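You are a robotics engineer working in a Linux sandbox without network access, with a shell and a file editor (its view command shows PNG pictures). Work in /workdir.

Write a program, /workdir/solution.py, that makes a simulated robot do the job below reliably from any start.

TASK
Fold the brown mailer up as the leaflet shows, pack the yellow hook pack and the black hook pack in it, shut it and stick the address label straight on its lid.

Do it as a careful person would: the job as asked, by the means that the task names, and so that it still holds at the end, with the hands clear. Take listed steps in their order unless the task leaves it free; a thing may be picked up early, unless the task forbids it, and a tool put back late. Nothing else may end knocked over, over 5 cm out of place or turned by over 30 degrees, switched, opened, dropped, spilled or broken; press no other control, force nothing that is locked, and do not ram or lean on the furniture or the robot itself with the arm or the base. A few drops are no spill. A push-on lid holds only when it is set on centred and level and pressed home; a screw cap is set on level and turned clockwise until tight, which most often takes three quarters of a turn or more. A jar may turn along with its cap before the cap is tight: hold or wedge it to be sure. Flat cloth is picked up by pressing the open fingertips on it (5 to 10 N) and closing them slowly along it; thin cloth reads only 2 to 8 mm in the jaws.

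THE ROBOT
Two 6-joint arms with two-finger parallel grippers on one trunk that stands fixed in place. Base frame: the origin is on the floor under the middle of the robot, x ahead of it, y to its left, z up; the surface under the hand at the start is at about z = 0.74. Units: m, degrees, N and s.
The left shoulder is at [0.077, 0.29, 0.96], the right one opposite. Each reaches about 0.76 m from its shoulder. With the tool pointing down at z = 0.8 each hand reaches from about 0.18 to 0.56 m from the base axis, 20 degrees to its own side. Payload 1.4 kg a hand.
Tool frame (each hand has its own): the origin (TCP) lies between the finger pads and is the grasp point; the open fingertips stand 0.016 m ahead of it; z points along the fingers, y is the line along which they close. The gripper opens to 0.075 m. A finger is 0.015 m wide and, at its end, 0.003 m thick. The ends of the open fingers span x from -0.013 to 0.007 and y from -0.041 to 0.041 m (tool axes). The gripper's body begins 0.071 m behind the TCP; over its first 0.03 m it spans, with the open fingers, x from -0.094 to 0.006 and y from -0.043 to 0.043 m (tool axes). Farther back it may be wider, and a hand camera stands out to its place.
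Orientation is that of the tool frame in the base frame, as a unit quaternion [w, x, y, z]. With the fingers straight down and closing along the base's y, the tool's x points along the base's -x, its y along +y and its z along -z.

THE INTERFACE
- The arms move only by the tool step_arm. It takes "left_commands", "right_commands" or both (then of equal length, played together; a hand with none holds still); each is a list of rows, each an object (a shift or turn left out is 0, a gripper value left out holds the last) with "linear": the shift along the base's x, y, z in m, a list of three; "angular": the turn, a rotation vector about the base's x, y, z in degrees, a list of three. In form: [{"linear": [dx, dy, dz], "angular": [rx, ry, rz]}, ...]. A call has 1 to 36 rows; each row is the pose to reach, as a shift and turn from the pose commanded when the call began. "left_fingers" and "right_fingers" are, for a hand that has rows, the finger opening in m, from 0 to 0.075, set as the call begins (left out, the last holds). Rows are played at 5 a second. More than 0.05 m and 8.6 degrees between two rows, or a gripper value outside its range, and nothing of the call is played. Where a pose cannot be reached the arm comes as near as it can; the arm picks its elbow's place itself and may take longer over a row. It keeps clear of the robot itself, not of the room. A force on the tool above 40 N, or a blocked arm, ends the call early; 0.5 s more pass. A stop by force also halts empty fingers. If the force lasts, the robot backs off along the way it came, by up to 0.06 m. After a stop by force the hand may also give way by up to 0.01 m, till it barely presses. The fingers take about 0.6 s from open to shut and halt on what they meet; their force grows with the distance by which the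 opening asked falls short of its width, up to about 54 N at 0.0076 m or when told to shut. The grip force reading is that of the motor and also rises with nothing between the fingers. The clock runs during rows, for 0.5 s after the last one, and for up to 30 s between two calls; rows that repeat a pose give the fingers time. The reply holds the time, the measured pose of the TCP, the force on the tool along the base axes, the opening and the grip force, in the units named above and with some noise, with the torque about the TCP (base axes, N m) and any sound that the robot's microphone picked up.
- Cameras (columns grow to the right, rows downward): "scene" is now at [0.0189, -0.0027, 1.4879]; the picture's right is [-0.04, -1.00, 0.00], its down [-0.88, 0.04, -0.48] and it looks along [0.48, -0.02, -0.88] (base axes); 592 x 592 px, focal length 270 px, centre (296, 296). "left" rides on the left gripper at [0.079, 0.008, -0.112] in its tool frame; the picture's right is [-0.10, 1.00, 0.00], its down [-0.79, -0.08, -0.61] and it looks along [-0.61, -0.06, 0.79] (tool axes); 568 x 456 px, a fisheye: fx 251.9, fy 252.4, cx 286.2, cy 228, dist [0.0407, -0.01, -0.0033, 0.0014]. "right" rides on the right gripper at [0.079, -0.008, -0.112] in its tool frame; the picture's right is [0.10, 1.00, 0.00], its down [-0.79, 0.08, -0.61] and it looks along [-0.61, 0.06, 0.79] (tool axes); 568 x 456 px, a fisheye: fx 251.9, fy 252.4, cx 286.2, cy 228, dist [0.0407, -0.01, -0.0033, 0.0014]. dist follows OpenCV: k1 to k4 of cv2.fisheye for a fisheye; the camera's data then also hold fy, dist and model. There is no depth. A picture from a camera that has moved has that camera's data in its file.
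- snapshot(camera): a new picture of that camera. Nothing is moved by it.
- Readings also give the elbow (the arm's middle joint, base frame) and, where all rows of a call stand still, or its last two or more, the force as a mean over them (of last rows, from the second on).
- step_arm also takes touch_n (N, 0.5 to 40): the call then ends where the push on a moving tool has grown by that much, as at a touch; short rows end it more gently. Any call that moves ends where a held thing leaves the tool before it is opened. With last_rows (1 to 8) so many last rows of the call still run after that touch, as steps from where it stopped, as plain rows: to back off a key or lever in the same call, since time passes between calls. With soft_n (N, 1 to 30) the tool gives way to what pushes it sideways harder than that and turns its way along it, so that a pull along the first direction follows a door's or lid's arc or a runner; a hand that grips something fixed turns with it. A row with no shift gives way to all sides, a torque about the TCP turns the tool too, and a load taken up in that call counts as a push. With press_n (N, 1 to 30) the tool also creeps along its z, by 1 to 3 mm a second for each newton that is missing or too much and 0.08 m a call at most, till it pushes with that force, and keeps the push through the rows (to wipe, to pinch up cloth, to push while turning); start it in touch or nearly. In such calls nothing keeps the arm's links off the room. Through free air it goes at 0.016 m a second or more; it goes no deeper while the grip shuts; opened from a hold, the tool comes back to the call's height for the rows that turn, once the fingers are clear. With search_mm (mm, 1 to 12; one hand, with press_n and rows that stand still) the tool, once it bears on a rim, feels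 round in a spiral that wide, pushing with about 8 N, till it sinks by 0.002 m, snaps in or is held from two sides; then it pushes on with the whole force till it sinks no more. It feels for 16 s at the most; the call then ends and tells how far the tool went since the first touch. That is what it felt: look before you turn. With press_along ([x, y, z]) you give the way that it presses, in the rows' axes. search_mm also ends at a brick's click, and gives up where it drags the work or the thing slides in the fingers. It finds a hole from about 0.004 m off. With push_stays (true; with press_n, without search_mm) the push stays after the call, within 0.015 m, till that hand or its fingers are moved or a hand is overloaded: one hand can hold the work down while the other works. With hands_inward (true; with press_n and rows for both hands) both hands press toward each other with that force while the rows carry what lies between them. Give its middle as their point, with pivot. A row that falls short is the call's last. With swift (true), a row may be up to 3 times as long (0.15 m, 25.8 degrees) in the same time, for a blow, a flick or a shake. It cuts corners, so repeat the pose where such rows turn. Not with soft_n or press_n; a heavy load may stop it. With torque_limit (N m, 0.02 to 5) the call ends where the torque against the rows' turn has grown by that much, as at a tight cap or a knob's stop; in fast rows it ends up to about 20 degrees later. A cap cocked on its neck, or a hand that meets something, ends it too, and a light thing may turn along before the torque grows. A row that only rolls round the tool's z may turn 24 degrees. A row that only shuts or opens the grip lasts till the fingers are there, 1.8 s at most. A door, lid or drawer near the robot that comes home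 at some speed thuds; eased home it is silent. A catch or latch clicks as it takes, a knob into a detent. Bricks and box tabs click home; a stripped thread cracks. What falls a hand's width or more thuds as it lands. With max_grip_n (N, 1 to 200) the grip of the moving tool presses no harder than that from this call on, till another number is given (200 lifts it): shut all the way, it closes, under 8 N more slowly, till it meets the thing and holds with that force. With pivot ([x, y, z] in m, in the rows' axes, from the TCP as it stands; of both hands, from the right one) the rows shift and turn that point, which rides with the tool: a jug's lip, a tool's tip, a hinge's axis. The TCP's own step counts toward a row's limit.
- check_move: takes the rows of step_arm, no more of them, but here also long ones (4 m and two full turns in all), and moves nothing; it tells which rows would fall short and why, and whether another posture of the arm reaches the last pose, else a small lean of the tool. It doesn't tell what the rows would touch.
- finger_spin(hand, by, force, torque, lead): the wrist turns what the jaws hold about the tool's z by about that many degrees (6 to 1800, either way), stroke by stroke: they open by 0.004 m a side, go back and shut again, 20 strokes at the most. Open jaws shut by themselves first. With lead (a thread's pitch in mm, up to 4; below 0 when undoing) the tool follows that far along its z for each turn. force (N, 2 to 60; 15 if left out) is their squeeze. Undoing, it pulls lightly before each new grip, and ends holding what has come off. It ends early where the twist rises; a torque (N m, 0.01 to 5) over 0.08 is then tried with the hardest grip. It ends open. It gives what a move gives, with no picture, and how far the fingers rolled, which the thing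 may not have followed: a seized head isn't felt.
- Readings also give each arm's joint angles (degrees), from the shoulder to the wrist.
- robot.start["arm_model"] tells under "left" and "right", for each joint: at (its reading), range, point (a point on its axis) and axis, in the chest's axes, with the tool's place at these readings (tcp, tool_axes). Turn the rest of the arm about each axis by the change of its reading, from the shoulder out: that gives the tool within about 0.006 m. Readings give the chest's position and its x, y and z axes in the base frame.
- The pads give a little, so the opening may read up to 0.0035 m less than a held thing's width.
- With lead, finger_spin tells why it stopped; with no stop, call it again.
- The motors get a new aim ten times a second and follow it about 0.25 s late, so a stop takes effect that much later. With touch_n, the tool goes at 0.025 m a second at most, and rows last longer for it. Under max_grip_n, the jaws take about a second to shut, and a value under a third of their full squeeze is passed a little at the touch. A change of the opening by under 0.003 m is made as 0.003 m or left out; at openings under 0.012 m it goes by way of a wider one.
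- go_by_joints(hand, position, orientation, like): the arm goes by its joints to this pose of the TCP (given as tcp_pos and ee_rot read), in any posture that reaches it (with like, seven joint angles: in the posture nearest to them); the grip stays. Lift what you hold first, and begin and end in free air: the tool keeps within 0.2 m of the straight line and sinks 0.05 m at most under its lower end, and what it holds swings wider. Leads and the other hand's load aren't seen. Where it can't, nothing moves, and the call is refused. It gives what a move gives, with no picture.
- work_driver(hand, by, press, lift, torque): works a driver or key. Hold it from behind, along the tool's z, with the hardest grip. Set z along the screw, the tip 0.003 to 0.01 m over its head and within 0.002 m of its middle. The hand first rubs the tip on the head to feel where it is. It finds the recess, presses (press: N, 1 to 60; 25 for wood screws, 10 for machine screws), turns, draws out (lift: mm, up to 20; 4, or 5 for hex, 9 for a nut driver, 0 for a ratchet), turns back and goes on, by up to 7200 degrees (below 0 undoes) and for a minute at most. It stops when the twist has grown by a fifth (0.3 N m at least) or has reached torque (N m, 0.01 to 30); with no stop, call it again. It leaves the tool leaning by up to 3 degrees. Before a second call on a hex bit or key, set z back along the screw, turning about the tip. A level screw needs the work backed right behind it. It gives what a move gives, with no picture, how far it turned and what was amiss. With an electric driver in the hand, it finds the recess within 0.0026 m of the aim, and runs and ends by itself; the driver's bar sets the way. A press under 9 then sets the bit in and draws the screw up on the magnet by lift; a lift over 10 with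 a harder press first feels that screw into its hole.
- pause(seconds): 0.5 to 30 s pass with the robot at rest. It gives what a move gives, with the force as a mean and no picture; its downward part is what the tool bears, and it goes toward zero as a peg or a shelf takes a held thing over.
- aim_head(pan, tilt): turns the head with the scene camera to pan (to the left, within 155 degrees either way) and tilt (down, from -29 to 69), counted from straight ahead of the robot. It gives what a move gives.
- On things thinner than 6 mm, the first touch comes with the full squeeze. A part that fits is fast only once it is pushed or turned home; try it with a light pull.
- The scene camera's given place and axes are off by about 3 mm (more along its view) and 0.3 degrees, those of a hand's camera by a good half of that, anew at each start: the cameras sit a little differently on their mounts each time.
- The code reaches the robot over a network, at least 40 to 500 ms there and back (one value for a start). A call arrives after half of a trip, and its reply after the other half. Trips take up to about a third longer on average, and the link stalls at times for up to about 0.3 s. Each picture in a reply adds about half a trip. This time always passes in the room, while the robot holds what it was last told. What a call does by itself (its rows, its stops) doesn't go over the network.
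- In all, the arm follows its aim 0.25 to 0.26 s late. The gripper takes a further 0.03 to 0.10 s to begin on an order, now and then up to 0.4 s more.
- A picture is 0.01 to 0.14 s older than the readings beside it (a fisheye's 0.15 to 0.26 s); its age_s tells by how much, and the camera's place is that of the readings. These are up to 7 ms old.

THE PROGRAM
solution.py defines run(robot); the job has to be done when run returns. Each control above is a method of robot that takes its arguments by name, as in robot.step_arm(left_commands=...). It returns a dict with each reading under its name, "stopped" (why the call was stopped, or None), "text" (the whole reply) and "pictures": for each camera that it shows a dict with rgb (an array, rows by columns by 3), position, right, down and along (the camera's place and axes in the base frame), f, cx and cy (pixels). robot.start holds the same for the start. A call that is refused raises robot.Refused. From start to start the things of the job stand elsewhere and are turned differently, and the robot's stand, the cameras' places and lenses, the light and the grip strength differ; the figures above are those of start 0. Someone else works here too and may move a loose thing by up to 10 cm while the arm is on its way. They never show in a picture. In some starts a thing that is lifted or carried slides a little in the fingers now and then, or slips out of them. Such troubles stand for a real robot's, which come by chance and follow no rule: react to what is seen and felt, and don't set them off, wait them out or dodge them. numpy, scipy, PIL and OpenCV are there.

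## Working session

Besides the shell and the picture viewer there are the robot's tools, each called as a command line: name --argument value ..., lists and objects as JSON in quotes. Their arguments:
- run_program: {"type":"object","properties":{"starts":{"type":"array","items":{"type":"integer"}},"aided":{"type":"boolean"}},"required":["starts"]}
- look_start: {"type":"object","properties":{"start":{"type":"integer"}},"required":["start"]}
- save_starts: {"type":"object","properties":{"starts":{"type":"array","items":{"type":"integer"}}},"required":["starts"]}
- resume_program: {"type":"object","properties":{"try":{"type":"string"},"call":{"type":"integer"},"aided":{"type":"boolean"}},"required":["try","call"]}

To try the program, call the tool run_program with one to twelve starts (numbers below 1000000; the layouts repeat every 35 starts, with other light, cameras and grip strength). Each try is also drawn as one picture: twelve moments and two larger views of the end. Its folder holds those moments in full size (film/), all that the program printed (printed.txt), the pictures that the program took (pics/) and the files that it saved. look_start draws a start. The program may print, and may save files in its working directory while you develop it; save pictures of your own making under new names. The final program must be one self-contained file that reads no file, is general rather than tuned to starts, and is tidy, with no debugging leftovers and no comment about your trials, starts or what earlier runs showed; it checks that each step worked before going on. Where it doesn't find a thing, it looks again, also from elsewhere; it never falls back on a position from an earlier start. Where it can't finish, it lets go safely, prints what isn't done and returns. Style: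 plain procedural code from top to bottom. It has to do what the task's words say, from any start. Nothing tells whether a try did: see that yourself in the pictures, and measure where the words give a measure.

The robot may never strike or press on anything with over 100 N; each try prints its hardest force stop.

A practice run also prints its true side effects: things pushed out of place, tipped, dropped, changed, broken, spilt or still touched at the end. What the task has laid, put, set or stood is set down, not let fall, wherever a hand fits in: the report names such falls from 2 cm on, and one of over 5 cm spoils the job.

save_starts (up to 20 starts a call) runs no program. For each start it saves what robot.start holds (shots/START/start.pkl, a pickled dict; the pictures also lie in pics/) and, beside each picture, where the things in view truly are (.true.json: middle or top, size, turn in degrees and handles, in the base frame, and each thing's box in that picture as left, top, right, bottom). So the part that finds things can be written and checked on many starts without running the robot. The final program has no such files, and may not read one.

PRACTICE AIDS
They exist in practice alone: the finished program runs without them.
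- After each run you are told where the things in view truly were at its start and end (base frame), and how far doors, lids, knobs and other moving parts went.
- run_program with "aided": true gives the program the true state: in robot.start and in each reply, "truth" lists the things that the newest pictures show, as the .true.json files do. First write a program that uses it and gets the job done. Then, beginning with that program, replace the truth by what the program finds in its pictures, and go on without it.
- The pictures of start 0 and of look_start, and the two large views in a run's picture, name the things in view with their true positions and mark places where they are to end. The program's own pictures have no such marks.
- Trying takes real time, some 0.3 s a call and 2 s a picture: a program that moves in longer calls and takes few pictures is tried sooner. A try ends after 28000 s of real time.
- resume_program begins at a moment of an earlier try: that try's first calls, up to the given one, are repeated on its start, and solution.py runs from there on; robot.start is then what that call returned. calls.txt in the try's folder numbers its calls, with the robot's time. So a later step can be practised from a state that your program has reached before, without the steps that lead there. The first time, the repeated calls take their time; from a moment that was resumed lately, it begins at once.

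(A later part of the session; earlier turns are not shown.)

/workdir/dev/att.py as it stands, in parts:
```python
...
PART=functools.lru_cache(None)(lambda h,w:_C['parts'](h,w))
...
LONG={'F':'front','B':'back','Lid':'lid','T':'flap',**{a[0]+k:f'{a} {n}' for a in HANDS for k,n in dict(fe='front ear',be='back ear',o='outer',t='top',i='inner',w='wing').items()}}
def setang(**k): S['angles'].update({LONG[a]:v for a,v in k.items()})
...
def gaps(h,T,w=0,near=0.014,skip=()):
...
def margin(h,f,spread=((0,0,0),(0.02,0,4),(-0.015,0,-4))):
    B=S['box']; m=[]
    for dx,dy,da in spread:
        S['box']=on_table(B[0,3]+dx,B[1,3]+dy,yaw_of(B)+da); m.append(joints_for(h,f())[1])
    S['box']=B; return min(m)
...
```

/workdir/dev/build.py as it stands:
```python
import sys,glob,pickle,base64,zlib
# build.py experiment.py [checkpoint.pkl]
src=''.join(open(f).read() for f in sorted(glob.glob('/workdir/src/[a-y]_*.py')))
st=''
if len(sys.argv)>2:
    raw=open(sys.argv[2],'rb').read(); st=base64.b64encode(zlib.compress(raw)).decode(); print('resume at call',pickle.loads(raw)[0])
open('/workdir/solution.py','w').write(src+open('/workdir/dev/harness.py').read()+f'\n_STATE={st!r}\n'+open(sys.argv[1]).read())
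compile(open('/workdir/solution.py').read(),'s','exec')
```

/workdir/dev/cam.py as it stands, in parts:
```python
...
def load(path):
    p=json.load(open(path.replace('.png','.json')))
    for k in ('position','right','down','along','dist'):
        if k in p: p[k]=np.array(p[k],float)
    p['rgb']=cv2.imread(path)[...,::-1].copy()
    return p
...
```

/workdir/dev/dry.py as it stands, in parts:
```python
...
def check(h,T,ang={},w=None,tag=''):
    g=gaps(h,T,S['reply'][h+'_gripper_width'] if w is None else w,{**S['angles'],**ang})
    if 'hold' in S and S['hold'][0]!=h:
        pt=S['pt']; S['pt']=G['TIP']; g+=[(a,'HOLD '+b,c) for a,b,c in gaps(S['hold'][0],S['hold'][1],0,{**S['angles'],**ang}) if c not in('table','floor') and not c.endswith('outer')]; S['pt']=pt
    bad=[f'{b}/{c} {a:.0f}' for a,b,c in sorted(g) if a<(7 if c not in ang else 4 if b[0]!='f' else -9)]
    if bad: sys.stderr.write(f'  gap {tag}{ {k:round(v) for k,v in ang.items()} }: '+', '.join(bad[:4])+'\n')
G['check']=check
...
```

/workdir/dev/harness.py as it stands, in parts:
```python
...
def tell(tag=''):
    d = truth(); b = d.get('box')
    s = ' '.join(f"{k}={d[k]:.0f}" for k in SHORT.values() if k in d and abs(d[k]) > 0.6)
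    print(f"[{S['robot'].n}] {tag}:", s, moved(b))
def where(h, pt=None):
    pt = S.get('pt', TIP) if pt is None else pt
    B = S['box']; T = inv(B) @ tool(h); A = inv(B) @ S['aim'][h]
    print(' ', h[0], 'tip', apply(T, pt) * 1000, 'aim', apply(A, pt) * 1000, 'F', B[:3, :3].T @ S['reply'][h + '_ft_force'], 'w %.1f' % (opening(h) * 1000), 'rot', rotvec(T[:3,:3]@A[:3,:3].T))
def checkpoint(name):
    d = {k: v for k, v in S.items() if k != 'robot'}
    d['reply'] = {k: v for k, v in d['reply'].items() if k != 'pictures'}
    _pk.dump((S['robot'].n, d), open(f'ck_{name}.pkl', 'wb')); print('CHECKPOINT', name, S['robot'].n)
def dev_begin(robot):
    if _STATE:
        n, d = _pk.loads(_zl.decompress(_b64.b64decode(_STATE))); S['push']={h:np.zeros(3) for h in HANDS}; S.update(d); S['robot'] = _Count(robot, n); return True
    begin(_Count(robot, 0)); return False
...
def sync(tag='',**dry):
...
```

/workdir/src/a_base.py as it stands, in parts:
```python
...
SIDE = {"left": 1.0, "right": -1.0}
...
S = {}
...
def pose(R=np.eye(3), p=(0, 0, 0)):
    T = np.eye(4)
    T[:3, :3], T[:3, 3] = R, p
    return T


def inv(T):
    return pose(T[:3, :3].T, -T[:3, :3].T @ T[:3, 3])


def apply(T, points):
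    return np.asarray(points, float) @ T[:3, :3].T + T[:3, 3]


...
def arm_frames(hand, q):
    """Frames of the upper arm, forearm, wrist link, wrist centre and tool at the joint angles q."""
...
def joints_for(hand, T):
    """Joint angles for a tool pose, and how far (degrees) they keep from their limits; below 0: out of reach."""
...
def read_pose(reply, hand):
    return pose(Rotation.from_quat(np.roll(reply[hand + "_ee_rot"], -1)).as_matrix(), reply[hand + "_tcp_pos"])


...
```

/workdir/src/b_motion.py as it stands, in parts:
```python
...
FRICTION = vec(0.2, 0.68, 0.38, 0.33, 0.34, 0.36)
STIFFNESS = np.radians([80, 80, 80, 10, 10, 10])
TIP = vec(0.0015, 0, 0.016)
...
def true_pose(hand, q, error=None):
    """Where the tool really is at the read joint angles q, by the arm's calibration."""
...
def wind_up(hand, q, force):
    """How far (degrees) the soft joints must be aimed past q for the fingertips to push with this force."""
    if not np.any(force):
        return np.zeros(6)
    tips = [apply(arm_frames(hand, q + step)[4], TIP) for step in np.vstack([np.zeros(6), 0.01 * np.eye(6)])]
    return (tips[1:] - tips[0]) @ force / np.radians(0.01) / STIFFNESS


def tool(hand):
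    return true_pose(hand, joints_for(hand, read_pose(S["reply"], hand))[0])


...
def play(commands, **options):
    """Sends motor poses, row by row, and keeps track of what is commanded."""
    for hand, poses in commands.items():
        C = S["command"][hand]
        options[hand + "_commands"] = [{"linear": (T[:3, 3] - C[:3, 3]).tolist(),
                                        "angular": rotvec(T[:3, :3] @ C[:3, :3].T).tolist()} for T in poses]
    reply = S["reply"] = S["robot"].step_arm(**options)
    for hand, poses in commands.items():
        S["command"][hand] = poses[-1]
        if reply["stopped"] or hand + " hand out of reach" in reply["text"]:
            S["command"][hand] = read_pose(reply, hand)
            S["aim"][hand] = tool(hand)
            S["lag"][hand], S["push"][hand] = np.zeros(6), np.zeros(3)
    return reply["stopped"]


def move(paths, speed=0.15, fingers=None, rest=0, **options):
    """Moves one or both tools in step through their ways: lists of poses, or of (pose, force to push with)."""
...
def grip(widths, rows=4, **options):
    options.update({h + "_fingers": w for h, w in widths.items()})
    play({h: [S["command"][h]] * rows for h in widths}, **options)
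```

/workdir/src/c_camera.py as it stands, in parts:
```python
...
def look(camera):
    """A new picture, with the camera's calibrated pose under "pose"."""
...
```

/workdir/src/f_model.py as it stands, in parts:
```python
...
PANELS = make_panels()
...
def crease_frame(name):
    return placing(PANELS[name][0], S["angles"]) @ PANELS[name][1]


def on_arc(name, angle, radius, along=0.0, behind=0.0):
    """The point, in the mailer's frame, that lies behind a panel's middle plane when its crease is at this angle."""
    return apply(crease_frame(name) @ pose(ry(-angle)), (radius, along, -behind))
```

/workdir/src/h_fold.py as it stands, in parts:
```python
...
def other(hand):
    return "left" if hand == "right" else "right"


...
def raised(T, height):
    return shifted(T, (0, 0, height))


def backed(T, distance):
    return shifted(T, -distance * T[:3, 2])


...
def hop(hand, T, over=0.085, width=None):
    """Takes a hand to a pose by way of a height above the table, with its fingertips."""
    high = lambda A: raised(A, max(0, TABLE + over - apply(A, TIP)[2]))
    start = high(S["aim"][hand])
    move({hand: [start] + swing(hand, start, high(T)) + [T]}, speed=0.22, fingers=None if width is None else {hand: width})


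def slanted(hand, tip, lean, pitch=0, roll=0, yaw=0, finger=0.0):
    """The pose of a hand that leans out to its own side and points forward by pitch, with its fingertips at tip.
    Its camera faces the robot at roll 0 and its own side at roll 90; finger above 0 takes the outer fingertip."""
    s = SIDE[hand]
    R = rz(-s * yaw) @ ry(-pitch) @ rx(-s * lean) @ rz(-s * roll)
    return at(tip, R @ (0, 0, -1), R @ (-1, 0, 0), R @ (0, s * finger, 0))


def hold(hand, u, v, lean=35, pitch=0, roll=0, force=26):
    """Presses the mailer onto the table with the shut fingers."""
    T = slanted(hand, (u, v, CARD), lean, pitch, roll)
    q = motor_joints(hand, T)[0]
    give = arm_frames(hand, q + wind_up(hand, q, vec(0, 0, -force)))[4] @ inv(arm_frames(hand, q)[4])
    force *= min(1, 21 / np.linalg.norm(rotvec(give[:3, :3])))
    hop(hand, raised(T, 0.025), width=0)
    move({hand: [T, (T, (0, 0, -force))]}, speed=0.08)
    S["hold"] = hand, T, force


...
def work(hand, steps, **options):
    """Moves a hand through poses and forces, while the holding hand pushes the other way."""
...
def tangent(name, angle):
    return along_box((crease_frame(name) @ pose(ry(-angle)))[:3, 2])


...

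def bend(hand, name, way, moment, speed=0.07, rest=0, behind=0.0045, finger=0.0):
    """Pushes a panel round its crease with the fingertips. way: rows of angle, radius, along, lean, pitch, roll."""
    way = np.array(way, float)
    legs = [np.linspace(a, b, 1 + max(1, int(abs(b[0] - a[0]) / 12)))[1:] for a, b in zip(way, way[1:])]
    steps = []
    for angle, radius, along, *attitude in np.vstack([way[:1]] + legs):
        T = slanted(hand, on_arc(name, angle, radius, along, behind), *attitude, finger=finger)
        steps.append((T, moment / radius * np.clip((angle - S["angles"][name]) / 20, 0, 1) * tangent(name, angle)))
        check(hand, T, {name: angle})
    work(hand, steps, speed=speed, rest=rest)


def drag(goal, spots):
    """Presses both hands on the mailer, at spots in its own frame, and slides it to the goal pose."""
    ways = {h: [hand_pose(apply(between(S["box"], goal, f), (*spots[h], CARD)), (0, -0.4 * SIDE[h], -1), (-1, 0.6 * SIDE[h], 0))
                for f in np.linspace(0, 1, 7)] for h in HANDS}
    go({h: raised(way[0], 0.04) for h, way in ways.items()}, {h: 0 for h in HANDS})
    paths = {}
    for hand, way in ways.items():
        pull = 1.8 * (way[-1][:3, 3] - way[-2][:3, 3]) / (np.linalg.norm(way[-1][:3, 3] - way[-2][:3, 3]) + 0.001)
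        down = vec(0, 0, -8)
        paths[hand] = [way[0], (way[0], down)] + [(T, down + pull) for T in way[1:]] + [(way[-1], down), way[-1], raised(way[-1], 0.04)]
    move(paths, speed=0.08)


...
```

```bash
cd /workdir; cat >> dev/att.py <<'EOF'
from scipy.spatial import cKDTree
_FR,_X=pickle.load(open('/workdir/dev/spheres.pkl','rb'))
def arms(P):
    Q={}
    for h,T in P.items():
        fr=arm_frames(h,joints_for(h,T)[0]); Q[h]=np.array([apply(fr[k],c[:3]/1000)*1000 for k,c in zip(_FR,_X)])
    return (np.linalg.norm(Q['left'][:,None]-Q['right'][None],axis=-1)-_X[:,3,None]-_X[None,:,3]).min()
def path(h,stations,grid,w=0,finger=0.,holder=None,cap=14,step=0.12,near=0.014):
    """stations: list of (angles dict, tip function); DP over attitude grid"""
    A=np.array(list(itertools.product(*grid)),float); D=np.abs(A[:,None]-A[None]).sum(-1)
    if holder is not None: tree=cKDTree(apply(holder,np.vstack(list(PART(other(h),0.003).values()))))
    tot=np.zeros(len(A)); back=[]; info=[]
    for ang,tip in stations:
        setang(**ang); p=tip(); c=np.zeros(len(A)); inf=[None]*len(A)
        for i,a in enumerate(A):
            f=lambda:slanted(h,p,*a,finger=finger); m=margin(h,f)
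            if m<0: c[i]=500-m; inf[i]=f'm{m:.0f}'; continue
            T=f(); g=gaps(h,T,w,near); LN=[LONG[k] for k in ang]
            g=min((x[0]+(9 if x[2] in LN and x[1][0]=='f' else 0),*x) for x in g)
            hh=am=99
            if holder is not None:
                hh=min(99,tree.query(apply(T,np.vstack(list(PART(h,round(w,3)).values()))[::3]),distance_upper_bound=.04)[0].min()*1000); am=arms({h:T,other(h):holder})
            c[i]=sum(max(0,cap-x)**2 for x in (m,g[0],hh-5,am-10)); inf[i]=f'm{m:.0f} g{g[1]:.0f} {g[2]}/{g[3]} hands{hh:.0f} arms{am:.0f}'
        M=tot[None]+step*D*(len(back)>0)+0.002*D**2*(len(back)>0); back.append(M.argmin(1)); tot=M.min(1)+c; info.append((ang,p,inf))
    i=tot.argmin(); out=[]
    for b,(ang,p,inf) in zip(back[::-1],info[::-1]): out.append(f'{ang} tip {np.round(p*1000)} {A[i]} {inf[i]}'); i=b[i]
    print('\n'.join(out[::-1]))
EOF
cat > /tmp/t.py <<'EOF'
import sys; sys.path.insert(0,'/workdir/dev')
from att import *
setang(F=90,B=85)
H=slanted('left',on_arc('front',90,0.032,-0.045),30,0,90)
h='right'
for n in ('right back ear','right front ear'):
    print(n,crease_frame(n)[:3].round(3))
path(h,[({'rbe':a},lambda a=a:on_arc('right back ear',a,0.042,0.088,0.006)) for a in (0,25,50,75,100,125,155)],[(10,25,40,55),(0,15,30),(0,30,60,90)],holder=H)
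setang(rbe=85)
path(h,[({'rfe':a},lambda a=a:on_arc('right front ear',a,0.04,-0.1,0.006)) for a in (0,25,50,75,100,125,155)],[(10,25,40,55),(-10,0,15,30),(-30,0,30,60,90)],holder=H)
EOF
time python3 /tmp/t.py
```

```text
right back ear [[ 0.   0.1 -1.   0.1]
 [-1.   0.   0.  -0.1]
 [ 0.   1.   0.1 -0.1]]
right front ear [[-0.   0.   1.  -0.1]
 [-1.   0.  -0.  -0.1]
 [-0.  -1.   0.  -0.1]]
{'rbe': 0} tip [  65. -127.   32.] [55.  0. 30.] m33 g-0 f+/right back ear hands99 arms190
{'rbe': 25} tip [  47. -126.   34.] [55.  0.  0.] m33 g1 f+/right back ear hands99 arms184
{'rbe': 50} tip [  31. -117.   35.] [55.  0.  0.] m33 g5 f+/right back ear hands99 arms170
{'rbe': 75} tip [  20. -102.   36.] [55. 15.  0.] m34 g9 f+/right back ear hands99 arms149
{'rbe': 100} tip [ 17. -84.  37.] [55. 15. 90.] m34 g1 f-/right back ear hands99 arms85
{'rbe': 125} tip [ 22. -66.  36.] [55. 30. 90.] m27 g5 f-/right back ear hands99 arms62
{'rbe': 155} tip [ 36. -49.  35.] [55. 30. 90.] m32 g14 body/right wing hands99 arms49
{'rfe': 0} tip [ -63. -125.   45.] [40. 15. 90.] m18 g5 f-/right front ear hands99 arms88
{'rfe': 25} tip [ -45. -124.   45.] [55. 15. 90.] m18 g4 f-/right front ear hands99 arms118
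{'rfe': 50} tip [ -30. -115.   45.] [55. 15. 90.] m22 g3 f-/right front ear hands99 arms113
{'rfe': 75} tip [ -19. -101.   45.] [55. 15. 90.] m25 g3 f-/right front ear hands99 arms99
{'rfe': 100} tip [-16. -84.  45.] [ 55. -10.  90.] m33 g3 f+/right front ear hands99 arms88
{'rfe': 125} tip [-20. -67.  45.] [ 55. -10.  90.] m33 g4 f+/right front ear hands99 arms71
{'rfe': 155} tip [-34. -51.  45.] [ 40. -10.  90.] m48 g2 f+/right front ear hands25 arms30
real	0m8.628s
user	0m8.452s
sys	0m0.137s
```

```bash
cd /workdir; cat > /tmp/t.py <<'EOF'
import sys; sys.path.insert(0,'/workdir/dev')
from att import *
setang(F=90,B=85,rfe=88,rbe=88)
H=slanted('left',on_arc('front',90,0.032,-0.05),35,0,90)
h='right'
def P(n,r,u,b): return on_arc(n,S['angles'][n],r,u,b)
print(crease_frame('right outer')[:3].round(3))
path(h,[({'ro':a,'rt':t,'ri':i},lambda r=r,u=u:P('right inner',r,u,0.007)) for a,t,i,r,u in [(12,2,2,0.045,-0.035),(35,8,6,0.042,-0.03),(60,14,11,0.04,-0.025),(90,22,18,0.04,-0.02)]],[(35,45,55,65),(0,15,30,45),(-30,0,30)],holder=H)
path(h,[({'ro':a,'rt':t,'ri':i},lambda r=r,u=u:P('right inner',r,u,0.004)) for a,t,i,r,u in [(90,22,18,0.04,-0.015),(90,35,30,0.04,-0.015),(90,48,42,0.04,-0.015),(90,65,60,0.035,-0.015)]],[(0,15,30,45,60),(15,25,35),(0,)],holder=H,w=0.05,finger=-0.025)
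EOF
time python3 /tmp/t.py
```

```text
[[ 0.   1.   0.   0. ]
 [-1.   0.   0.  -0.1]
 [ 0.   0.   1.   0. ]]
{'ro': 12, 'rt': 2, 'ri': 2} tip [ -35. -200.   22.] [ 45.  45. -30.] m14 g-1 f+/right inner hands99 arms246
{'ro': 35, 'rt': 8, 'ri': 6} tip [ -30. -176.   68.] [ 65.  45. -30.] m16 g5 f+/right inner hands99 arms243
{'ro': 60, 'rt': 14, 'ri': 11} tip [ -25. -131.  100.] [ 65.  45. -30.] m20 g11 f+/right inner hands99 arms199
{'ro': 90, 'rt': 22, 'ri': 18} tip [-20. -65. 104.] [ 65.  45. -30.] m24 g20 f-/right wing hands99 arms134
{'ro': 90, 'rt': 22, 'ri': 18} tip [-15. -63. 102.] [15. 25.  0.] m47 g7 f+/right inner hands99 arms86
{'ro': 90, 'rt': 35, 'ri': 30} tip [-15. -50.  89.] [15. 25.  0.] m48 g11 f+/right inner hands99 arms69
{'ro': 90, 'rt': 48, 'ri': 42} tip [-15. -43.  71.] [15. 25.  0.] m47 g13 f-/right front ear hands99 arms61
{'ro': 90, 'rt': 65, 'ri': 60} tip [-15. -51.  49.] [15. 25.  0.] m44 g14 f-/right back ear hands99 arms72
real	0m2.668s
user	0m2.675s
sys	0m0.091s
```

```bash
cd /workdir; cat > dev/x8.py <<'EOF'
def run(robot):
    dev_begin(robot); robot=S['robot']; S['angles']['back']=83
    hand,holder='right','left'; s=SIDE[hand]
    G=lambda a:slanted(holder,on_arc('front',a,0.032,s*0.05),35,90-a,90)
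    a=S['angles']['front']
    hop(holder,backed(G(a),0.05),width=0.035,over=0.1); move({holder:G(a)},speed=0.1); grip({holder:0})
    move({holder:[(G(70),(0,0,-3)),(G(89),(0,0,-6)),(G(89),(0,0,-14))]},speed=0.08); S['hold']=holder,G(89),14; S['pt']=TIP; where(holder); sync('front',F=89)
    n=hand+' back ear'; al=-s*0.088
    hop(hand,slanted(hand,on_arc(n,-8,0.075,al,0.012),55,0,15),width=0)
    work(hand,[slanted(hand,on_arc(n,-8,0.042,al,0.012),55,0,15)])
    way=[(0,0.042,al,55,0,15),(25,0.042,al,55,0,0),(65,0.042,al,55,10,0),(105,0.042,al,55,18,90),(125,0.042,al,55,30,90),(160,0.042,al,55,30,90)]
    bend(hand,n,way[:3],0.05); where(hand); tell(65)
    bend(hand,n,way[2:5],0.07); where(hand); tell(125)
    bend(hand,n,way[4:],0.08,rest=10); where(hand); tell(160); look(hand)
    bend(hand,n,[way[5],way[4],way[3],(75,0.045,al,55,18,90)],0); sync('rel',rbe=88)
    n=hand+' front ear'; al=s*0.1; a=S['angles'][n]-12
    way=[(a,0.04,al,50,15,90),(75,0.04,al,50,15,90),(100,0.04,al,50,0,90),(125,0.04,al,45,-10,90),(160,0.04,al,40,-10,90)]
    hop(hand,slanted(hand,on_arc(n,a,0.04,al,0.0045),50,15,90))
    bend(hand,n,way[:2],0.05); where(hand); tell(75)
    bend(hand,n,way[1:],0.08,rest=10); where(hand); tell(160); look(hand)
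    bend(hand,n,[way[4],way[3],way[2],(75,0.045,al,50,10,90)],0); work(hand,[raised(S['aim'][hand],0.05)]); sync('rel',rfe=88); look(hand)
    checkpoint('c')
EOF
python3 dev/build.py dev/x8.py runs/040_start0/ck_b.pkl && python3 dev/dry.py
```

```text
resume at call 98
dry ok  gap {'right back ear': 0}: HOLD f+/front -1, HOLD f-/front -1, HOLD f-/left front ear 7, HOLD f+/left front ear 7
  gap {'right back ear': 12}: HOLD f+/front -1, HOLD f-/front -1, HOLD f-/left front ear 7, HOLD f+/left front ear 7
  gap {'right back ear': 25}: HOLD f+/front -1, HOLD f-/front -1, HOLD f-/left front ear 7, HOLD f+/left front ear 7
  gap {'right back ear': 38}: HOLD f+/front -1, HOLD f-/front -1, HOLD f-/left front ear 7, HOLD f+/left front ear 7
  gap {'right back ear': 52}: HOLD f+/front -1, HOLD f-/front -1, HOLD f-/left front ear 7, HOLD f+/left front ear 7
  gap {'right back ear': 65}: HOLD f+/front -1, HOLD f-/front -1, HOLD f-/left front ear 7, HOLD f+/left front ear 7
  gap {'right back ear': 65}: HOLD f+/front -1, HOLD f-/front -1, HOLD f-/left front ear 7, HOLD f+/left front ear 7
  gap {'right back ear': 78}: HOLD f+/front -1, HOLD f-/front -1, f-/right wing -1, f+/right wing -1
  gap {'right back ear': 92}: HOLD f+/front -1, HOLD f-/front -1, body/right wing 3, HOLD f-/left front ear 7
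  gap {'right back ear': 105}: HOLD f+/front -1, HOLD f-/front -1, HOLD f-/left front ear 7, HOLD f+/left front ear 7
  gap {'right back ear': 125}: HOLD f+/front -1, HOLD f-/front -1, HOLD f-/left front ear 7, HOLD f+/left front ear 7
  gap {'right back ear': 125}: HOLD f+/front -1, HOLD f-/front -1, HOLD f-/left front ear 7, HOLD f+/left front ear 7
  gap {'right back ear': 142}: HOLD f+/front -1, HOLD f-/front -1, HOLD f-/left front ear 7, HOLD f+/left front ear 7
  gap {'right back ear': 160}: HOLD f+/front -1, HOLD f-/front -1, HOLD f-/left front ear 7, HOLD f+/left front ear 7
  gap {'right back ear': 160}: HOLD f+/front -1, HOLD f-/front -1, HOLD f-/left front ear 7, HOLD f+/left front ear 7
  gap {'right back ear': 142}: HOLD f+/front -1, HOLD f-/front -1, HOLD f-/left front ear 7, HOLD f+/left front ear 7
  gap {'right back ear': 125}: HOLD f+/front -1, HOLD f-/front -1, HOLD f-/left front ear 7, HOLD f+/left front ear 7
  gap {'right back ear': 105}: HOLD f+/front -1, HOLD f-/front -1, HOLD f-/left front ear 7, HOLD f+/left front ear 7
  gap {'right back ear': 90}: HOLD f+/front -1, HOLD f-/front -1, HOLD f-/left front ear 7, HOLD f+/left front ear 7
  gap {'right back ear': 75}: HOLD f+/front -1, HOLD f-/front -1, HOLD f-/left front ear 7, HOLD f+/left front ear 7
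  gap {'right front ear': 9}: HOLD f+/front -1, HOLD f-/front -1, HOLD f-/left front ear 7, HOLD f+/left front ear 7
  gap {'right front ear': 22}: HOLD f+/front -1, HOLD f-/front -1, HOLD f-/left front ear 7, HOLD f+/left front ear 7
  gap {'right front ear': 35}: HOLD f+/front -1, HOLD f-/front -1, HOLD f-/left front ear 7, HOLD f+/left front ear 7
  gap {'right front ear': 49}: HOLD f+/front -1, HOLD f-/front -1, HOLD f-/left front ear 7, HOLD f+/left front ear 7
  gap {'right front ear': 62}: HOLD f+/front -1, HOLD f-/front -1, HOLD f-/left front ear 7, HOLD f+/left front ear 7
  gap {'right front ear': 75}: HOLD f+/front -1, HOLD f-/front -1, HOLD f-/left front ear 7, HOLD f+/left front ear 7
  gap {'right front ear': 75}: HOLD f+/front -1, HOLD f-/front -1, HOLD f-/left front ear 7, HOLD f+/left front ear 7
  gap {'right front ear': 88}: HOLD f+/front -1, HOLD f-/front -1, HOLD f-/left front ear 7, HOLD f+/left front ear 7
  gap {'right front ear': 100}: HOLD f+/front -1, HOLD f-/front -1, HOLD f-/left front ear 7, HOLD f+/left front ear 7
  gap {'right front ear': 112}: HOLD f+/front -1, HOLD f-/front -1, HOLD f-/left front ear 7, HOLD f+/left front ear 7
  gap {'right front ear': 125}: HOLD f+/front -1, HOLD f-/front -1, HOLD f-/left front ear 7, HOLD f+/left front ear 7
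  gap {'right front ear': 142}: HOLD f+/front -1, HOLD f-/front -1, HOLD f-/left front ear 7, HOLD f+/left front ear 7
  gap {'right front ear': 160}: HOLD f+/front -1, HOLD f-/front -1, HOLD f-/left front ear 7, HOLD f+/left front ear 7
  gap {'right front ear': 160}: HOLD f+/front -1, HOLD f-/front -1, HOLD f-/left front ear 7, HOLD f+/left front ear 7
  gap {'right front ear': 142}: HOLD f+/front -1, HOLD f-/front -1, HOLD f-/left front ear 7, HOLD f+/left front ear 7
  gap {'right front ear': 125}: HOLD f+/front -1, HOLD f-/front -1, HOLD f-/left front ear 7, HOLD f+/left front ear 7
  gap {'right front ear': 112}: HOLD f+/front -1, HOLD f-/front -1, HOLD f-/left front ear 7, HOLD f+/left front ear 7
  gap {'right front ear': 100}: HOLD f+/front -1, HOLD f-/front -1, HOLD f-/left front ear 7, HOLD f+/left front ear 7
  gap {'right front ear': 88}: HOLD f+/front -1, HOLD f-/front -1, HOLD f-/left front ear 7, HOLD f+/left front ear 7
  gap {'right front ear': 75}: HOLD f+/front -1, HOLD f-/front -1, HOLD f-/left front ear 7, HOLD f+/left front ear 7
```

```bash
cd /workdir; python3 - <<'EOF'
p='dev/dry.py'; s=open(p).read()
s=s.replace("if c not in('table','floor') and","if c not in('table','floor','front') and").replace("a<(7 if c not in ang","a<(5 if c not in ang")
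s=s.replace("    if bad: sys.stderr.write(f'  gap","    key=[x.rsplit(' ',1)[0] for x in bad]; same=key==getattr(check,'k',None); check.k=key\n    if bad and not same: sys.stderr.write(f'  gap")
open(p,'w').write(s)
p='dev/x8.py'; s=open(p).read()
s=s.replace("(65,0.042,al,55,10,0),(105,0.042,al,55,18,90),(125,0.042,al,55,30,90)","(75,0.042,al,55,20,0),(100,0.042,al,55,32,45),(125,0.042,al,55,30,90)").replace("(75,0.045,al,55,18,90)","(75,0.045,al,55,30,30)")
open(p,'w').write(s)
EOF
python3 dev/build.py dev/x8.py runs/040_start0/ck_b.pkl && python3 dev/dry.py
```

```text
resume at call 98
dry ok  gap {'right back ear': 88}: f-/right wing -1, f+/right wing 1
  gap {'right back ear': 100}: cam/right inner 3
  gap {'right back ear': 112}: cam/right inner 5
```

```bash
cd /workdir; cat > /tmp/t.py <<'EOF'
import sys; sys.path.insert(0,'/workdir/dev')
from att import *
setang(F=90,B=86,rw=6)
H=slanted('left',on_arc('front',90,0.032,-0.05),35,0,90)
h='right'
path(h,[({'rbe':a},lambda a=a:on_arc('right back ear',a,0.042,0.094,0.006)) for a in (0,20,40,55,70,85,100,115,135,160)],[(40,50,60),(0,12,24,36,48),(-20,0,20,40,60,90)],holder=H,cap=12)
EOF
time python3 /tmp/t.py
```

```text
{'rbe': 0} tip [  65. -127.   38.] [ 40.   0. -20.] m39 g1 f-/right back ear hands99 arms192
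{'rbe': 20} tip [  50. -127.   40.] [ 40.   0. -20.] m43 g3 f-/right back ear hands99 arms185
{'rbe': 40} tip [  37. -121.   40.] [ 40.  12. -20.] m49 g3 f+/right back ear hands99 arms167
{'rbe': 55} tip [  28. -114.   41.] [ 40.  24. -20.] m41 g3 f+/right back ear hands99 arms154
{'rbe': 70} tip [  22. -105.   42.] [ 40.  36. -20.] m30 g4 f+/right back ear hands99 arms144
{'rbe': 85} tip [ 18. -95.  42.] [ 40.  48. -20.] m22 g14 f+/right wing hands99 arms135
{'rbe': 100} tip [ 17. -84.  42.] [40. 48.  0.] m23 g11 f-/right wing hands99 arms124
{'rbe': 115} tip [ 19. -73.  42.] [40. 48. 20.] m24 g2 f+/right back ear hands99 arms86
{'rbe': 135} tip [ 25. -60.  41.] [40. 48. 40.] m26 g3 f-/right back ear hands99 arms53
{'rbe': 160} tip [ 39. -48.  40.] [40. 48. 40.] m30 g12 cam/right front ear hands99 arms43
real	0m7.361s
user	0m7.497s
sys	0m0.048s
```

```bash
cd /workdir; python3 - <<'EOF'
p='dev/x8.py'; s=open(p).read()
a=s.index("    n=hand+' back ear'"); b=s.index("    n=hand+' front ear'")
s=s[:a]+'''    n=hand+' back ear'; al=-s*0.094
    hop(hand,slanted(hand,on_arc(n,-8,0.07,al,0.012),45,0,-10),width=0)
    work(hand,[slanted(hand,on_arc(n,-8,0.042,al,0.012),45,0,-10)])
    way=[(0,0.042,al,45,0,-10),(40,0.042,al,42,12,-20),(70,0.042,al,40,36,-20),(85,0.042,al,40,46,-20),(115,0.042,al,40,46,20),(135,0.042,al,40,46,40),(160,0.042,al,40,46,40)]
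    bend(hand,n,way[:3],0.05); where(hand); tell(70)
    bend(hand,n,way[2:5],0.07); where(hand); tell(115)
    bend(hand,n,way[4:],0.08,rest=10); where(hand); tell(160); look(hand)
    bend(hand,n,[way[6],way[5],way[4],(75,0.045,al,40,46,0)],0); sync('rel',rbe=88)
'''+s[b:]
open(p,'w').write(s)
EOF
python3 dev/build.py dev/x8.py runs/040_start0/ck_b.pkl && python3 dev/dry.py
```

```text
resume at call 98
dry ok
```

resume_program --try "040_start0" --call 98 --aided true

```text
start 0: the program ran to its end; ended at 248 s after 18 calls; force stops 0; side effects: sample box front is still touched; picture: runs/041_start0/film.png
truly, at the start (base frame, m): brown mailer middle [0.391, 0.018, 0.741], turned -100.0 degrees; hook pack middle [0.32, 0.259, 0.749], turned -74.0 degrees; brown mailer inside top [0.395, 0.017, 0.743], turned -100.0 degrees; hook pack middle [0.467, 0.33, 0.749], turned 12.0 degrees; address label middle [0.5, -0.372, 0.815], turned -109.0 degrees; brown mailer right front ear middle [0.287, -0.075, 0.741], turned to -0.0 degrees (shut 90.0, open 0.0); brown mailer right outer wall middle [0.37, -0.099, 0.741], turned to -0.0 degrees (shut 90.0, open 0.0); brown mailer right wall top middle [0.364, -0.133, 0.741], turned to 0.0 degrees (shut 90.0, open 0.0); brown mailer right inner wall middle [0.358, -0.165, 0.741], turned to 0.0 degrees (shut 90.0, open 0.0); brown mailer front wall middle [0.306, 0.033, 0.741], turned to 0.0 degrees (shut 90.0, open 0.0); brown mailer right back ear middle [0.456, -0.106, 0.741], turned to 0.0 degrees (shut 90.0, open 0.0); brown mailer left front ear middle [0.327, 0.141, 0.741], turned to -0.0 degrees (shut 90.0, open 0.0); brown mailer back wall middle [0.477, 0.002, 0.741], turned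 to -0.0 degrees (shut 90.0, open 0.0); brown mailer left outer wall middle [0.413, 0.135, 0.741], turned to -0.0 degrees (shut 90.0, open 0.0); brown mailer left wall top middle [0.419, 0.168, 0.741], turned to 0.0 degrees (shut 90.0, open 0.0); brown mailer left inner wall middle [0.425, 0.201, 0.741], turned to 0.0 degrees (shut 90.0, open 0.0)
truly, at the end (base frame, m): brown mailer middle [0.369, 0.012, 0.742], turned -84.0 degrees; hook pack middle [0.319, 0.264, 0.749], turned -79.0 degrees; brown mailer inside top [0.373, 0.012, 0.743], turned -84.0 degrees; address label middle [0.5, -0.372, 0.815], turned -109.0 degrees; brown mailer left front ear middle [0.302, 0.115, 0.771], turned to 0.0 degrees (shut 90.0, open 0.0); brown mailer front wall middle [0.314, 0.005, 0.772], turned to 91.8 degrees (shut 90.0, open 0.0); brown mailer right lid wing middle [0.435, -0.071, 0.859], turned to 58.1 degrees (shut 90.0, open 0.0); brown mailer right front ear middle [0.347, -0.073, 0.77], turned to 97.0 degrees (shut 90.0, open 0.0); brown mailer left outer wall middle [0.356, 0.13, 0.742], turned to 0.0 degrees (shut 90.0, open 0.0); brown mailer right back ear middle [0.43, -0.089, 0.772], turned to 28.4 degrees (shut 90.0, open 0.0); brown mailer right outer wall middle [0.382, -0.107, 0.742], turned to -0.0 degrees (shut 90.0, open 0.0); brown mailer right wall top middle [0.386, -0.14, 0.742], turned to 1.1 degrees (shut 90.0, open 0.0); brown mailer left wall top middle [0.352, 0.163, 0.742], turned to 0.3 degrees (shut 90.0, open 0.0); brown mailer left back ear middle [0.419, 0.128, 0.77], turned to -1.1 degrees (shut 90.0, open 0.0); brown mailer back wall middle [0.43, 0.018, 0.772], turned to 80.0 degrees (shut 90.0, open 0.0); brown mailer right inner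 wall middle [0.389, -0.173, 0.743], turned to 1.1 degrees (shut 90.0, open 0.0)
truly, parts that move: brown mailer right front ear turns from 90 (shut) to 0 (open) degrees: -0 at the start, -0 to 172 on the way, 97 at the end; brown mailer right outer wall turns from 90 (shut) to 0 (open) degrees: -0 at the start, -0.1 to 4.1 on the way, -0 at the end; brown mailer right wall top turns from 90 (shut) to 0 (open) degrees: 0 at the start, 0 to 1.7 on the way, 1.1 at the end; brown mailer right inner wall turns from 90 (shut) to 0 (open) degrees: 0 at the start, 0 to 1.2 on the way, 1.1 at the end; brown mailer front wall turns from 90 (shut) to 0 (open) degrees: 0 at the start, 0 to 92 on the way, 91.8 at the end; brown mailer right back ear turns from 90 (shut) to 0 (open) degrees: 0 at the start, -12.4 to 38 on the way, 28.4 at the end; brown mailer left front ear turns from 90 (shut) to 0 (open) degrees: -0 at the start, -0 to -0 on the way, 0 at the end; brown mailer back wall turns from 90 (shut) to 0 (open) degrees: -0 at the start, -0.1 to 98.5 on the way, 80 at the end
  l tip [-65.8  50.3  28. ] aim [-57.1  50.   33.5] F [-0.6 -0.6 12.6] w 2.0 rot [ 0.   2.2 -0.9]
[102] front: F=89 rfe=21 lbe=-1 rbe=-1 rt=1 ri=1 | box [0.373, -0.003, 0.742] 4.0 t0
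  r tip [  43.6 -116.6   47.3] aim [  23.4 -103.6   43.3] F [ 3.8 -5.8  0. ] w 0.0 rot [-2.  -3.5 -2.9]
[105] 70: F=90 B=98 rfe=21 rbe=15 rt=1 ri=1 | box [0.372, -0.003, 0.742] 3.0 t0
  r tip [ 45.  -91.   53.7] aim [ 21.4 -71.3  43.6] F [ 1.1 -6.3  0.9] w 0.0 rot [-1.5 -4.  -5.4]
[106] 115: F=92 rfe=21 lbe=-1 rbe=38 rt=1 ri=1 rw=46 | box [0.371, 0.013, 0.741] 8.0 t0
  r tip [ 71.6 -62.5  59.8] aim [ 42.6 -47.1  41. ] F [-1.4 -6.1  4.6] w 0.0 rot [-0.3 -5.7 -5.2]
[107] 160: F=92 B=82 Lid=3 rfe=21 rbe=28 rt=1 rw=106 
[109] rel: F=92 rfe=21 lbe=-1 rbe=28 rt=1 ri=1 rw=59 | box [0.369, 0.012, 0.742] 6.0 t0
  r tip [ -19.2 -101.3   42. ] aim [-17.5 -99.7  43.7] F [-3.1 -1.9  0.8] w 0.0 rot [ 0.1  0.1 -0. ]
[111] 75: F=92 rfe=80 lbe=-1 rbe=28 rt=1 ri=1 rw=59 | box [0.369, 0.012, 0.741] 6.0 t0
  r tip [-46.1 -48.5  45.1] aim [-37.1 -49.   44.3] F [ 3.7  0.  -1.6] w 0.0 rot [0.5 1.7 0.1]
[112] 160: F=92 B=81 rfe=172 lbe=-1 rbe=28 rt=1 rw=59 | box [0.369, 0.012, 0.742] 6.0 t0
[115] rel: F=92 B=80 rfe=97 lbe=-1 rbe=28 rt=1 rw=58 
CHECKPOINT c 116
```

```bash
cd /workdir; cat > /tmp/t.py <<'EOF'
import sys; sys.path.insert(0,'/workdir/dev')
from att import *
setang(F=90,B=86,rw=6)
H=slanted('left',on_arc('front',90,0.032,-0.05),35,0,90)
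h='right'
path(h,[({'rbe':a,'B':b},lambda a=a:on_arc('right back ear',a,0.045,0.072,0.006)) for a,b in ((0,84),(15,88),(30,90),(45,90),(60,90),(75,88),(90,86),(105,84),(120,82),(140,80),(158,78))],[(30,40,50,58),(0,12,24,34,44),(-20,0,20,40,60,90)],holder=H,cap=11)
EOF
time python3 /tmp/t.py
```

```text
{'rbe': 0, 'B': 84} tip [  64. -130.   16.] [ 58.  24. -20.] m29 g0 f+/right back ear hands99 arms212
{'rbe': 15, 'B': 88} tip [  51. -130.   17.] [ 58.  34. -20.] m29 g-0 f+/right back ear hands99 arms206
{'rbe': 30, 'B': 90} tip [  39. -127.   17.] [ 58.  34. -20.] m29 g2 f+/right back ear hands99 arms201
{'rbe': 45, 'B': 90} tip [  29. -121.   17.] [ 50.  34. -20.] m36 g2 f+/right back ear hands99 arms182
{'rbe': 60, 'B': 90} tip [  21. -113.   17.] [ 40.  34. -20.] m31 g2 f+/right back ear hands99 arms158
{'rbe': 75, 'B': 88} tip [  15. -102.   18.] [ 40.  44. -20.] m24 g5 f+/right back ear hands99 arms149
{'rbe': 90, 'B': 86} tip [ 13. -91.  20.] [ 30.  44. -20.] m24 g6 f+/right back ear hands99 arms122
{'rbe': 105, 'B': 84} tip [ 13. -79.  22.] [30. 44.  0.] m26 g3 f+/right back ear hands99 arms108
{'rbe': 120, 'B': 82} tip [ 17. -68.  23.] [30. 44. 20.] m29 g1 f+/right back ear hands99 arms67
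{'rbe': 140, 'B': 80} tip [ 26. -54.  23.] [40. 34. 40.] m36 g1 f-/right back ear hands99 arms56
{'rbe': 158, 'B': 78} tip [ 38. -46.  21.] [40. 34. 40.] m39 g1 f-/right back ear hands99 arms55
real	0m11.450s
user	0m11.484s
sys	0m0.076s
```

```bash
cd /workdir; cat > /tmp/t.py <<'EOF'
import sys; sys.path.insert(0,'/workdir/dev')
from att import *
import att
setang(F=90,B=86,rw=6)
H=slanted('left',on_arc('front',90,0.032,-0.05),35,0,90)
h='right'
path(h,[({'rbe':a,'B':b},lambda a=a:on_arc('right back ear',a,0.045,0.072,0.002)) for a,b in ((0,84),(15,88),(30,90),(45,90),(60,90),(75,88),(90,86),(105,84),(120,82),(140,80),(158,78))],[(25,35,45,55),(0,12,24,34,44),(-20,0,20,45,70,90)],holder=H,cap=14,near=0.028,step=0.06)
EOF
time python3 /tmp/t.py
```

```text
{'rbe': 0, 'B': 84} tip [  60. -130.   17.] [ 55.  34. -20.] m32 g15 f-/right inner hands99 arms204
{'rbe': 15, 'B': 88} tip [  47. -129.   17.] [ 55.  34. -20.] m32 g16 f-/right top hands99 arms200
{'rbe': 30, 'B': 90} tip [  36. -125.   17.] [ 55.  34. -20.] m32 g15 f-/right top hands99 arms194
{'rbe': 45, 'B': 90} tip [  26. -118.   17.] [ 45.  34. -20.] m33 g6 f+/right back ear hands99 arms171
{'rbe': 60, 'B': 90} tip [  19. -109.   17.] [ 35.  44. -20.] m24 g5 f+/right back ear hands99 arms148
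{'rbe': 75, 'B': 88} tip [ 14. -99.  18.] [ 35.  44. -20.] m23 g7 f+/right back ear hands99 arms137
{'rbe': 90, 'B': 86} tip [ 13. -87.  20.] [ 35.  44. -20.] m24 g16 f+/right wing hands99 arms126
{'rbe': 105, 'B': 84} tip [ 14. -75.  22.] [35. 44.  0.] m26 g11 cam/table hands99 arms111
{'rbe': 120, 'B': 82} tip [ 19. -64.  22.] [35. 44.  0.] m28 g2 f+/right back ear hands99 arms103
{'rbe': 140, 'B': 80} tip [ 29. -52.  22.] [35. 24. 90.] m41 g6 f-/right back ear hands31 arms35
{'rbe': 158, 'B': 78} tip [ 41. -44.  21.] [35. 24. 90.] m44 g9 f-/right back ear hands26 arms34
real	0m11.017s
user	0m11.158s
sys	0m0.036s
```

```bash
cd /workdir; python3 - <<'EOF'
p='src/b_motion.py'; s=open(p).read()
s=s.replace("STIFFNESS = np.radians([80, 80, 80, 10, 10, 10])","STIFFNESS = np.radians([80, 80, 80, 10, 10, 10]) / 1.17")
s=s.replace('''    return true_pose(hand, joints_for(hand, read_pose(S["reply"], hand))[0])
''','''    """The tool's pose. A part of the joints' give under a push does not show in their readings."""
    q = joints_for(hand, read_pose(S["reply"], hand))[0]
    return true_pose(hand, q - 0.145 * wind_up(hand, q, S["push"][hand]))
''')
s=s.replace('''            S["aim"][hand] = tool(hand)
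            S["lag"][hand], S["push"][hand] = np.zeros(6), np.zeros(3)
''','''            S["lag"][hand], S["push"][hand] = np.zeros(6), np.zeros(3)
            S["aim"][hand] = tool(hand)
''')
open(p,'w').write(s)
p='src/h_fold.py'; s=open(p).read()
a=s.index("def bend("); b=s.index("def drag(")
s=s[:a]+'''def spring(name, angle):
    """The moment (N m) with which a crease resists at this angle."""
    length = np.ptp(apply(inv(PANELS[name][1]), PANELS[name][2])[:, 1])
    return 0.014 * length * np.clip(angle - S["angles"][name], 0, 8 + 0.39 * max(angle, 0))


def bend(hand, name, way, speed=0.07, rest=0, behind=0.0045, finger=0.0):
    """Pushes a panel round its crease with the fingertips. way: rows of angle, radius, along, lean, pitch, roll."""
    way = np.array(way, float)
    legs = [np.linspace(a, b, 1 + max(1, int(abs(b[0] - a[0]) / 12)))[1:] for a, b in zip(way, way[1:])]
    steps = []
    for angle, radius, along, *attitude in np.vstack([way[:1]] + legs):
        T = slanted(hand, on_arc(name, angle, radius, along, behind), *attitude, finger=finger)
        steps.append((T, spring(name, angle) / radius * tangent(name, angle)))
        check(hand, T, {name: angle})
    work(hand, steps, speed=speed, rest=rest)


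'''+s[b:]
s=s.replace("force *= min(1, 21 /","force *= min(1, 22 /").replace("roll=0, force=26","roll=0, force=23")
open(p,'w').write(s)
EOF
cat > dev/x8.py <<'EOF'
def run(robot):
    dev_begin(robot); robot=S['robot']; S['angles']['back']=83
    hand,holder='right','left'; s=SIDE[hand]
    G=lambda a:slanted(holder,on_arc('front',a,0.032,s*0.055),35,90-a,90)
    a=S['angles']['front']
    hop(holder,backed(G(a),0.05),width=0.035,over=0.1); move({holder:G(a)},speed=0.1); grip({holder:0})
    move({holder:[(G(70),(0,0,-3)),(G(88),(0,0,-5)),(G(88),(0,0,-8))]},speed=0.08); S['hold']=holder,G(88),8; S['pt']=TIP; where(holder); sync('front',F=88); S['angles']['back']=87
    n=hand+' back ear'; al=-s*0.073; r=0.042
    hop(hand,slanted(hand,on_arc(n,-10,0.07,al,0.012),55,10,0),width=0)
    work(hand,[slanted(hand,on_arc(n,-10,r,al,0.012),55,10,0)])
    way=[(0,r,al,55,12,0),(30,r,al,55,30,-15),(60,r,al,38,42,-20),(90,r,al,35,44,-20),(115,r,al,33,42,20),(135,r,al,30,28,75),(158,r,al,35,24,90)]
    bend(hand,n,way[:3]); where(hand); tell(60)
    bend(hand,n,way[2:5]); where(hand); tell(115); S['angles']['back']=80
    bend(hand,n,way[4:],rest=10); where(hand); tell(158); look(hand)
    work(hand,[S['aim'][hand],slanted(hand,on_arc(n,120,0.055,al+0.02,0.005),35,30,90),slanted(hand,(-0.01,s*0.09,0.085),40,20,90)]); sync('rel',rbe=88)
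    n=hand+' front ear'; al=s*0.1; a=S['angles'][n]-12
    way=[(a,0.04,al,50,15,90),(75,0.04,al,50,15,90),(100,0.04,al,50,0,90),(125,0.04,al,45,-10,90),(152,0.04,al,40,-10,90)]
    hop(hand,slanted(hand,on_arc(n,a,0.04,al,0.0045),50,15,90))
    bend(hand,n,way[:2]); where(hand); tell(75)
    bend(hand,n,way[1:],rest=10); where(hand); tell(152); look(hand)
    work(hand,[slanted(hand,on_arc(n,110,0.045,al,0.005),45,0,90),slanted(hand,(-0.01,s*0.1,0.09),45,10,90)]); sync('rel',rfe=88); where(holder,TIP); look(hand)
    checkpoint('c')
EOF
python3 dev/build.py dev/x8.py runs/040_start0/ck_b.pkl && python3 dev/dry.py
```

```text
resume at call 98
dry ok  gap {'right back ear': 0}: HOLD f+/left front ear 3, HOLD f-/left front ear 3
```

resume_program --try "040_start0" --call 98 --aided true

```text
start 0: the program ran to its end; ended at 241 s after 17 calls; force stops 0; side effects: sample box front is still touched; picture: runs/042_start0/film.png
truly, at the start (base frame, m): brown mailer middle [0.391, 0.018, 0.741], turned -100.0 degrees; hook pack middle [0.32, 0.259, 0.749], turned -74.0 degrees; brown mailer inside top [0.395, 0.017, 0.743], turned -100.0 degrees; hook pack middle [0.467, 0.33, 0.749], turned 12.0 degrees; address label middle [0.5, -0.372, 0.815], turned -109.0 degrees; brown mailer right front ear middle [0.287, -0.075, 0.741], turned to -0.0 degrees (shut 90.0, open 0.0); brown mailer right outer wall middle [0.37, -0.099, 0.741], turned to -0.0 degrees (shut 90.0, open 0.0); brown mailer right wall top middle [0.364, -0.133, 0.741], turned to 0.0 degrees (shut 90.0, open 0.0); brown mailer right inner wall middle [0.358, -0.165, 0.741], turned to 0.0 degrees (shut 90.0, open 0.0); brown mailer front wall middle [0.306, 0.033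, 0.741], turned to 0.0 degrees (shut 90.0, open 0.0); brown mailer right back ear middle [0.456, -0.106, 0.741], turned to 0.0 degrees (shut 90.0, open 0.0); brown mailer left front ear middle [0.327, 0.141, 0.741], turned to -0.0 degrees (shut 90.0, open 0.0); brown mailer back wall middle [0.477, 0.002, 0.741], turned to -0.0 degrees (shut 90.0, open 0.0); brown mailer left outer wall middle [0.413, 0.135, 0.741], turned to -0.0 degrees (shut 90.0, open 0.0); brown mailer left wall top middle [0.419, 0.168, 0.741], turned to 0.0 degrees (shut 90.0, open 0.0); brown mailer left inner wall middle [0.425, 0.201, 0.741], turned to 0.0 degrees (shut 90.0, open 0.0)
truly, at the end (base frame, m): brown mailer middle [0.372, -0.003, 0.741], turned -86.0 degrees; hook pack middle [0.32, 0.259, 0.749], turned -74.0 degrees; brown mailer inside top [0.376, -0.003, 0.743], turned -86.0 degrees; hook pack middle [0.467, 0.33, 0.749], turned 12.0 degrees; brown mailer left front ear middle [0.308, 0.103, 0.771], turned to 0.0 degrees (shut 90.0, open 0.0); brown mailer front wall middle [0.315, -0.007, 0.772], turned to 88.8 degrees (shut 90.0, open 0.0); brown mailer right front ear middle [0.345, -0.09, 0.771], turned to 90.0 degrees (shut 90.0, open 0.0); brown mailer right back ear middle [0.419, -0.085, 0.777], turned to 91.3 degrees (shut 90.0, open 0.0); brown mailer left outer wall middle [0.364, 0.116, 0.742], turned to 0.0 degrees (shut 90.0, open 0.0); brown mailer right outer wall middle [0.379, -0.122, 0.742], turned to 0.0 degrees (shut 90.0, open 0.0); brown mailer right lid wing middle [0.47, -0.096, 0.853], turned to 0.1 degrees (shut 90.0, open 0.0); brown mailer right wall top middle [0.381, -0.156, 0.742], turned to 1.2 degrees (shut 90.0, open 0.0); brown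 mailer left wall top middle [0.362, 0.15, 0.742], turned to 0.3 degrees (shut 90.0, open 0.0); brown mailer right inner wall middle [0.383, -0.189, 0.743], turned to 1.2 degrees (shut 90.0, open 0.0); brown mailer left back ear middle [0.431, 0.111, 0.769], turned to -1.1 degrees (shut 90.0, open 0.0); brown mailer back wall middle [0.438, 0.001, 0.771], turned to 71.9 degrees (shut 90.0, open 0.0)
truly, parts that move: brown mailer right front ear turns from 90 (shut) to 0 (open) degrees: -0 at the start, -0 to 160.8 on the way, 90 at the end; brown mailer right outer wall turns from 90 (shut) to 0 (open) degrees: -0 at the start, -0 to -0 on the way, 0 at the end; brown mailer right wall top turns from 90 (shut) to 0 (open) degrees: 0 at the start, 0 to 1.2 on the way, 1.2 at the end; brown mailer right inner wall turns from 90 (shut) to 0 (open) degrees: 0 at the start, 0 to 1.2 on the way, 1.2 at the end; brown mailer front wall turns from 90 (shut) to 0 (open) degrees: 0 at the start, 0 to 88.8 on the way, 88.8 at the end; brown mailer right back ear turns from 90 (shut) to 0 (open) degrees: 0 at the start, -1.1 to 163 on the way, 91.3 at the end; brown mailer left front ear turns from 90 (shut) to 0 (open) degrees: -0 at the start, -0 to -0 on the way, 0 at the end; brown mailer back wall turns from 90 (shut) to 0 (open) degrees: -0 at the start, -0 to 80.8 on the way, 71.9 at the end
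  l tip [-59.7  49.5  33.3] aim [-57.6  55.   33.5] F [ 0.3 -0.3  8.4] w 2.0 rot [-1.3  0.8 -0.7]
[102] front: F=88 rfe=21 lbe=-1 rbe=-1 rt=1 ri=1 | box [0.373, -0.004, 0.741] 4.0 t0
  r tip [  26.4 -112.9   19.9] aim [  23.3 -109.9   19.8] F [ 2.3 -1.9 -3.1] w 0.0 rot [-0.2 -0.5 -0.6]
[105] 60: F=89 rfe=21 lbe=-1 rbe=54 rt=1 ri=1 | box [0.372, -0.003, 0.741] 4.0 t0
  r tip [ 17.5 -71.4  20.2] aim [ 17.5 -71.3  20.1] F [-0.9 -1.4 -1.3] w 0.0 rot [ 0.1 -0.1  0.1]
[106] 115: F=89 B=76 rfe=21 rbe=120 rt=1 ri=1 
  r tip [ 43.4 -45.6  22.8] aim [ 39.8 -47.7  21.2] F [-3.  -1.5  1.3] w 0.0 rot [ 0.3 -1.1  0.1]
[107] 158: F=89 B=72 rfe=21 rbe=163 rt=1 
[109] rel: F=89 rfe=21 lbe=-1 rbe=91 rt=1 ri=1 
  r tip [ -21.2 -103.2   42.5] aim [-20.  -99.7  45.8] F [-4.7 -0.4  2.2] w 0.0 rot [-0.5  0.6 -0.4]
[111] 75: F=89 rfe=78 lbe=-1 rbe=91 rt=1 ri=1 | box [0.372, -0.003, 0.742] 4.0 t0
  r tip [-40.2 -52.2  46.2] aim [-34.7 -51.8  45.5] F [ 2.5  0.3 -2. ] w 0.0 rot [0.2 1.1 0.2]
[112] 152: F=89 B=72 rfe=161 lbe=-1 rbe=91 rt=1 | box [0.372, -0.003, 0.741] 4.0 t0
[114] rel: F=89 rfe=90 lbe=-1 rbe=91 rt=1 ri=1 
  l tip [-56.6  46.6  33.2] aim [-53.8  50.6  33.5] F [-0.5  1.1  8.7] w 2.0 rot [-1.   1.1 -1.1]
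CHECKPOINT c 115
```

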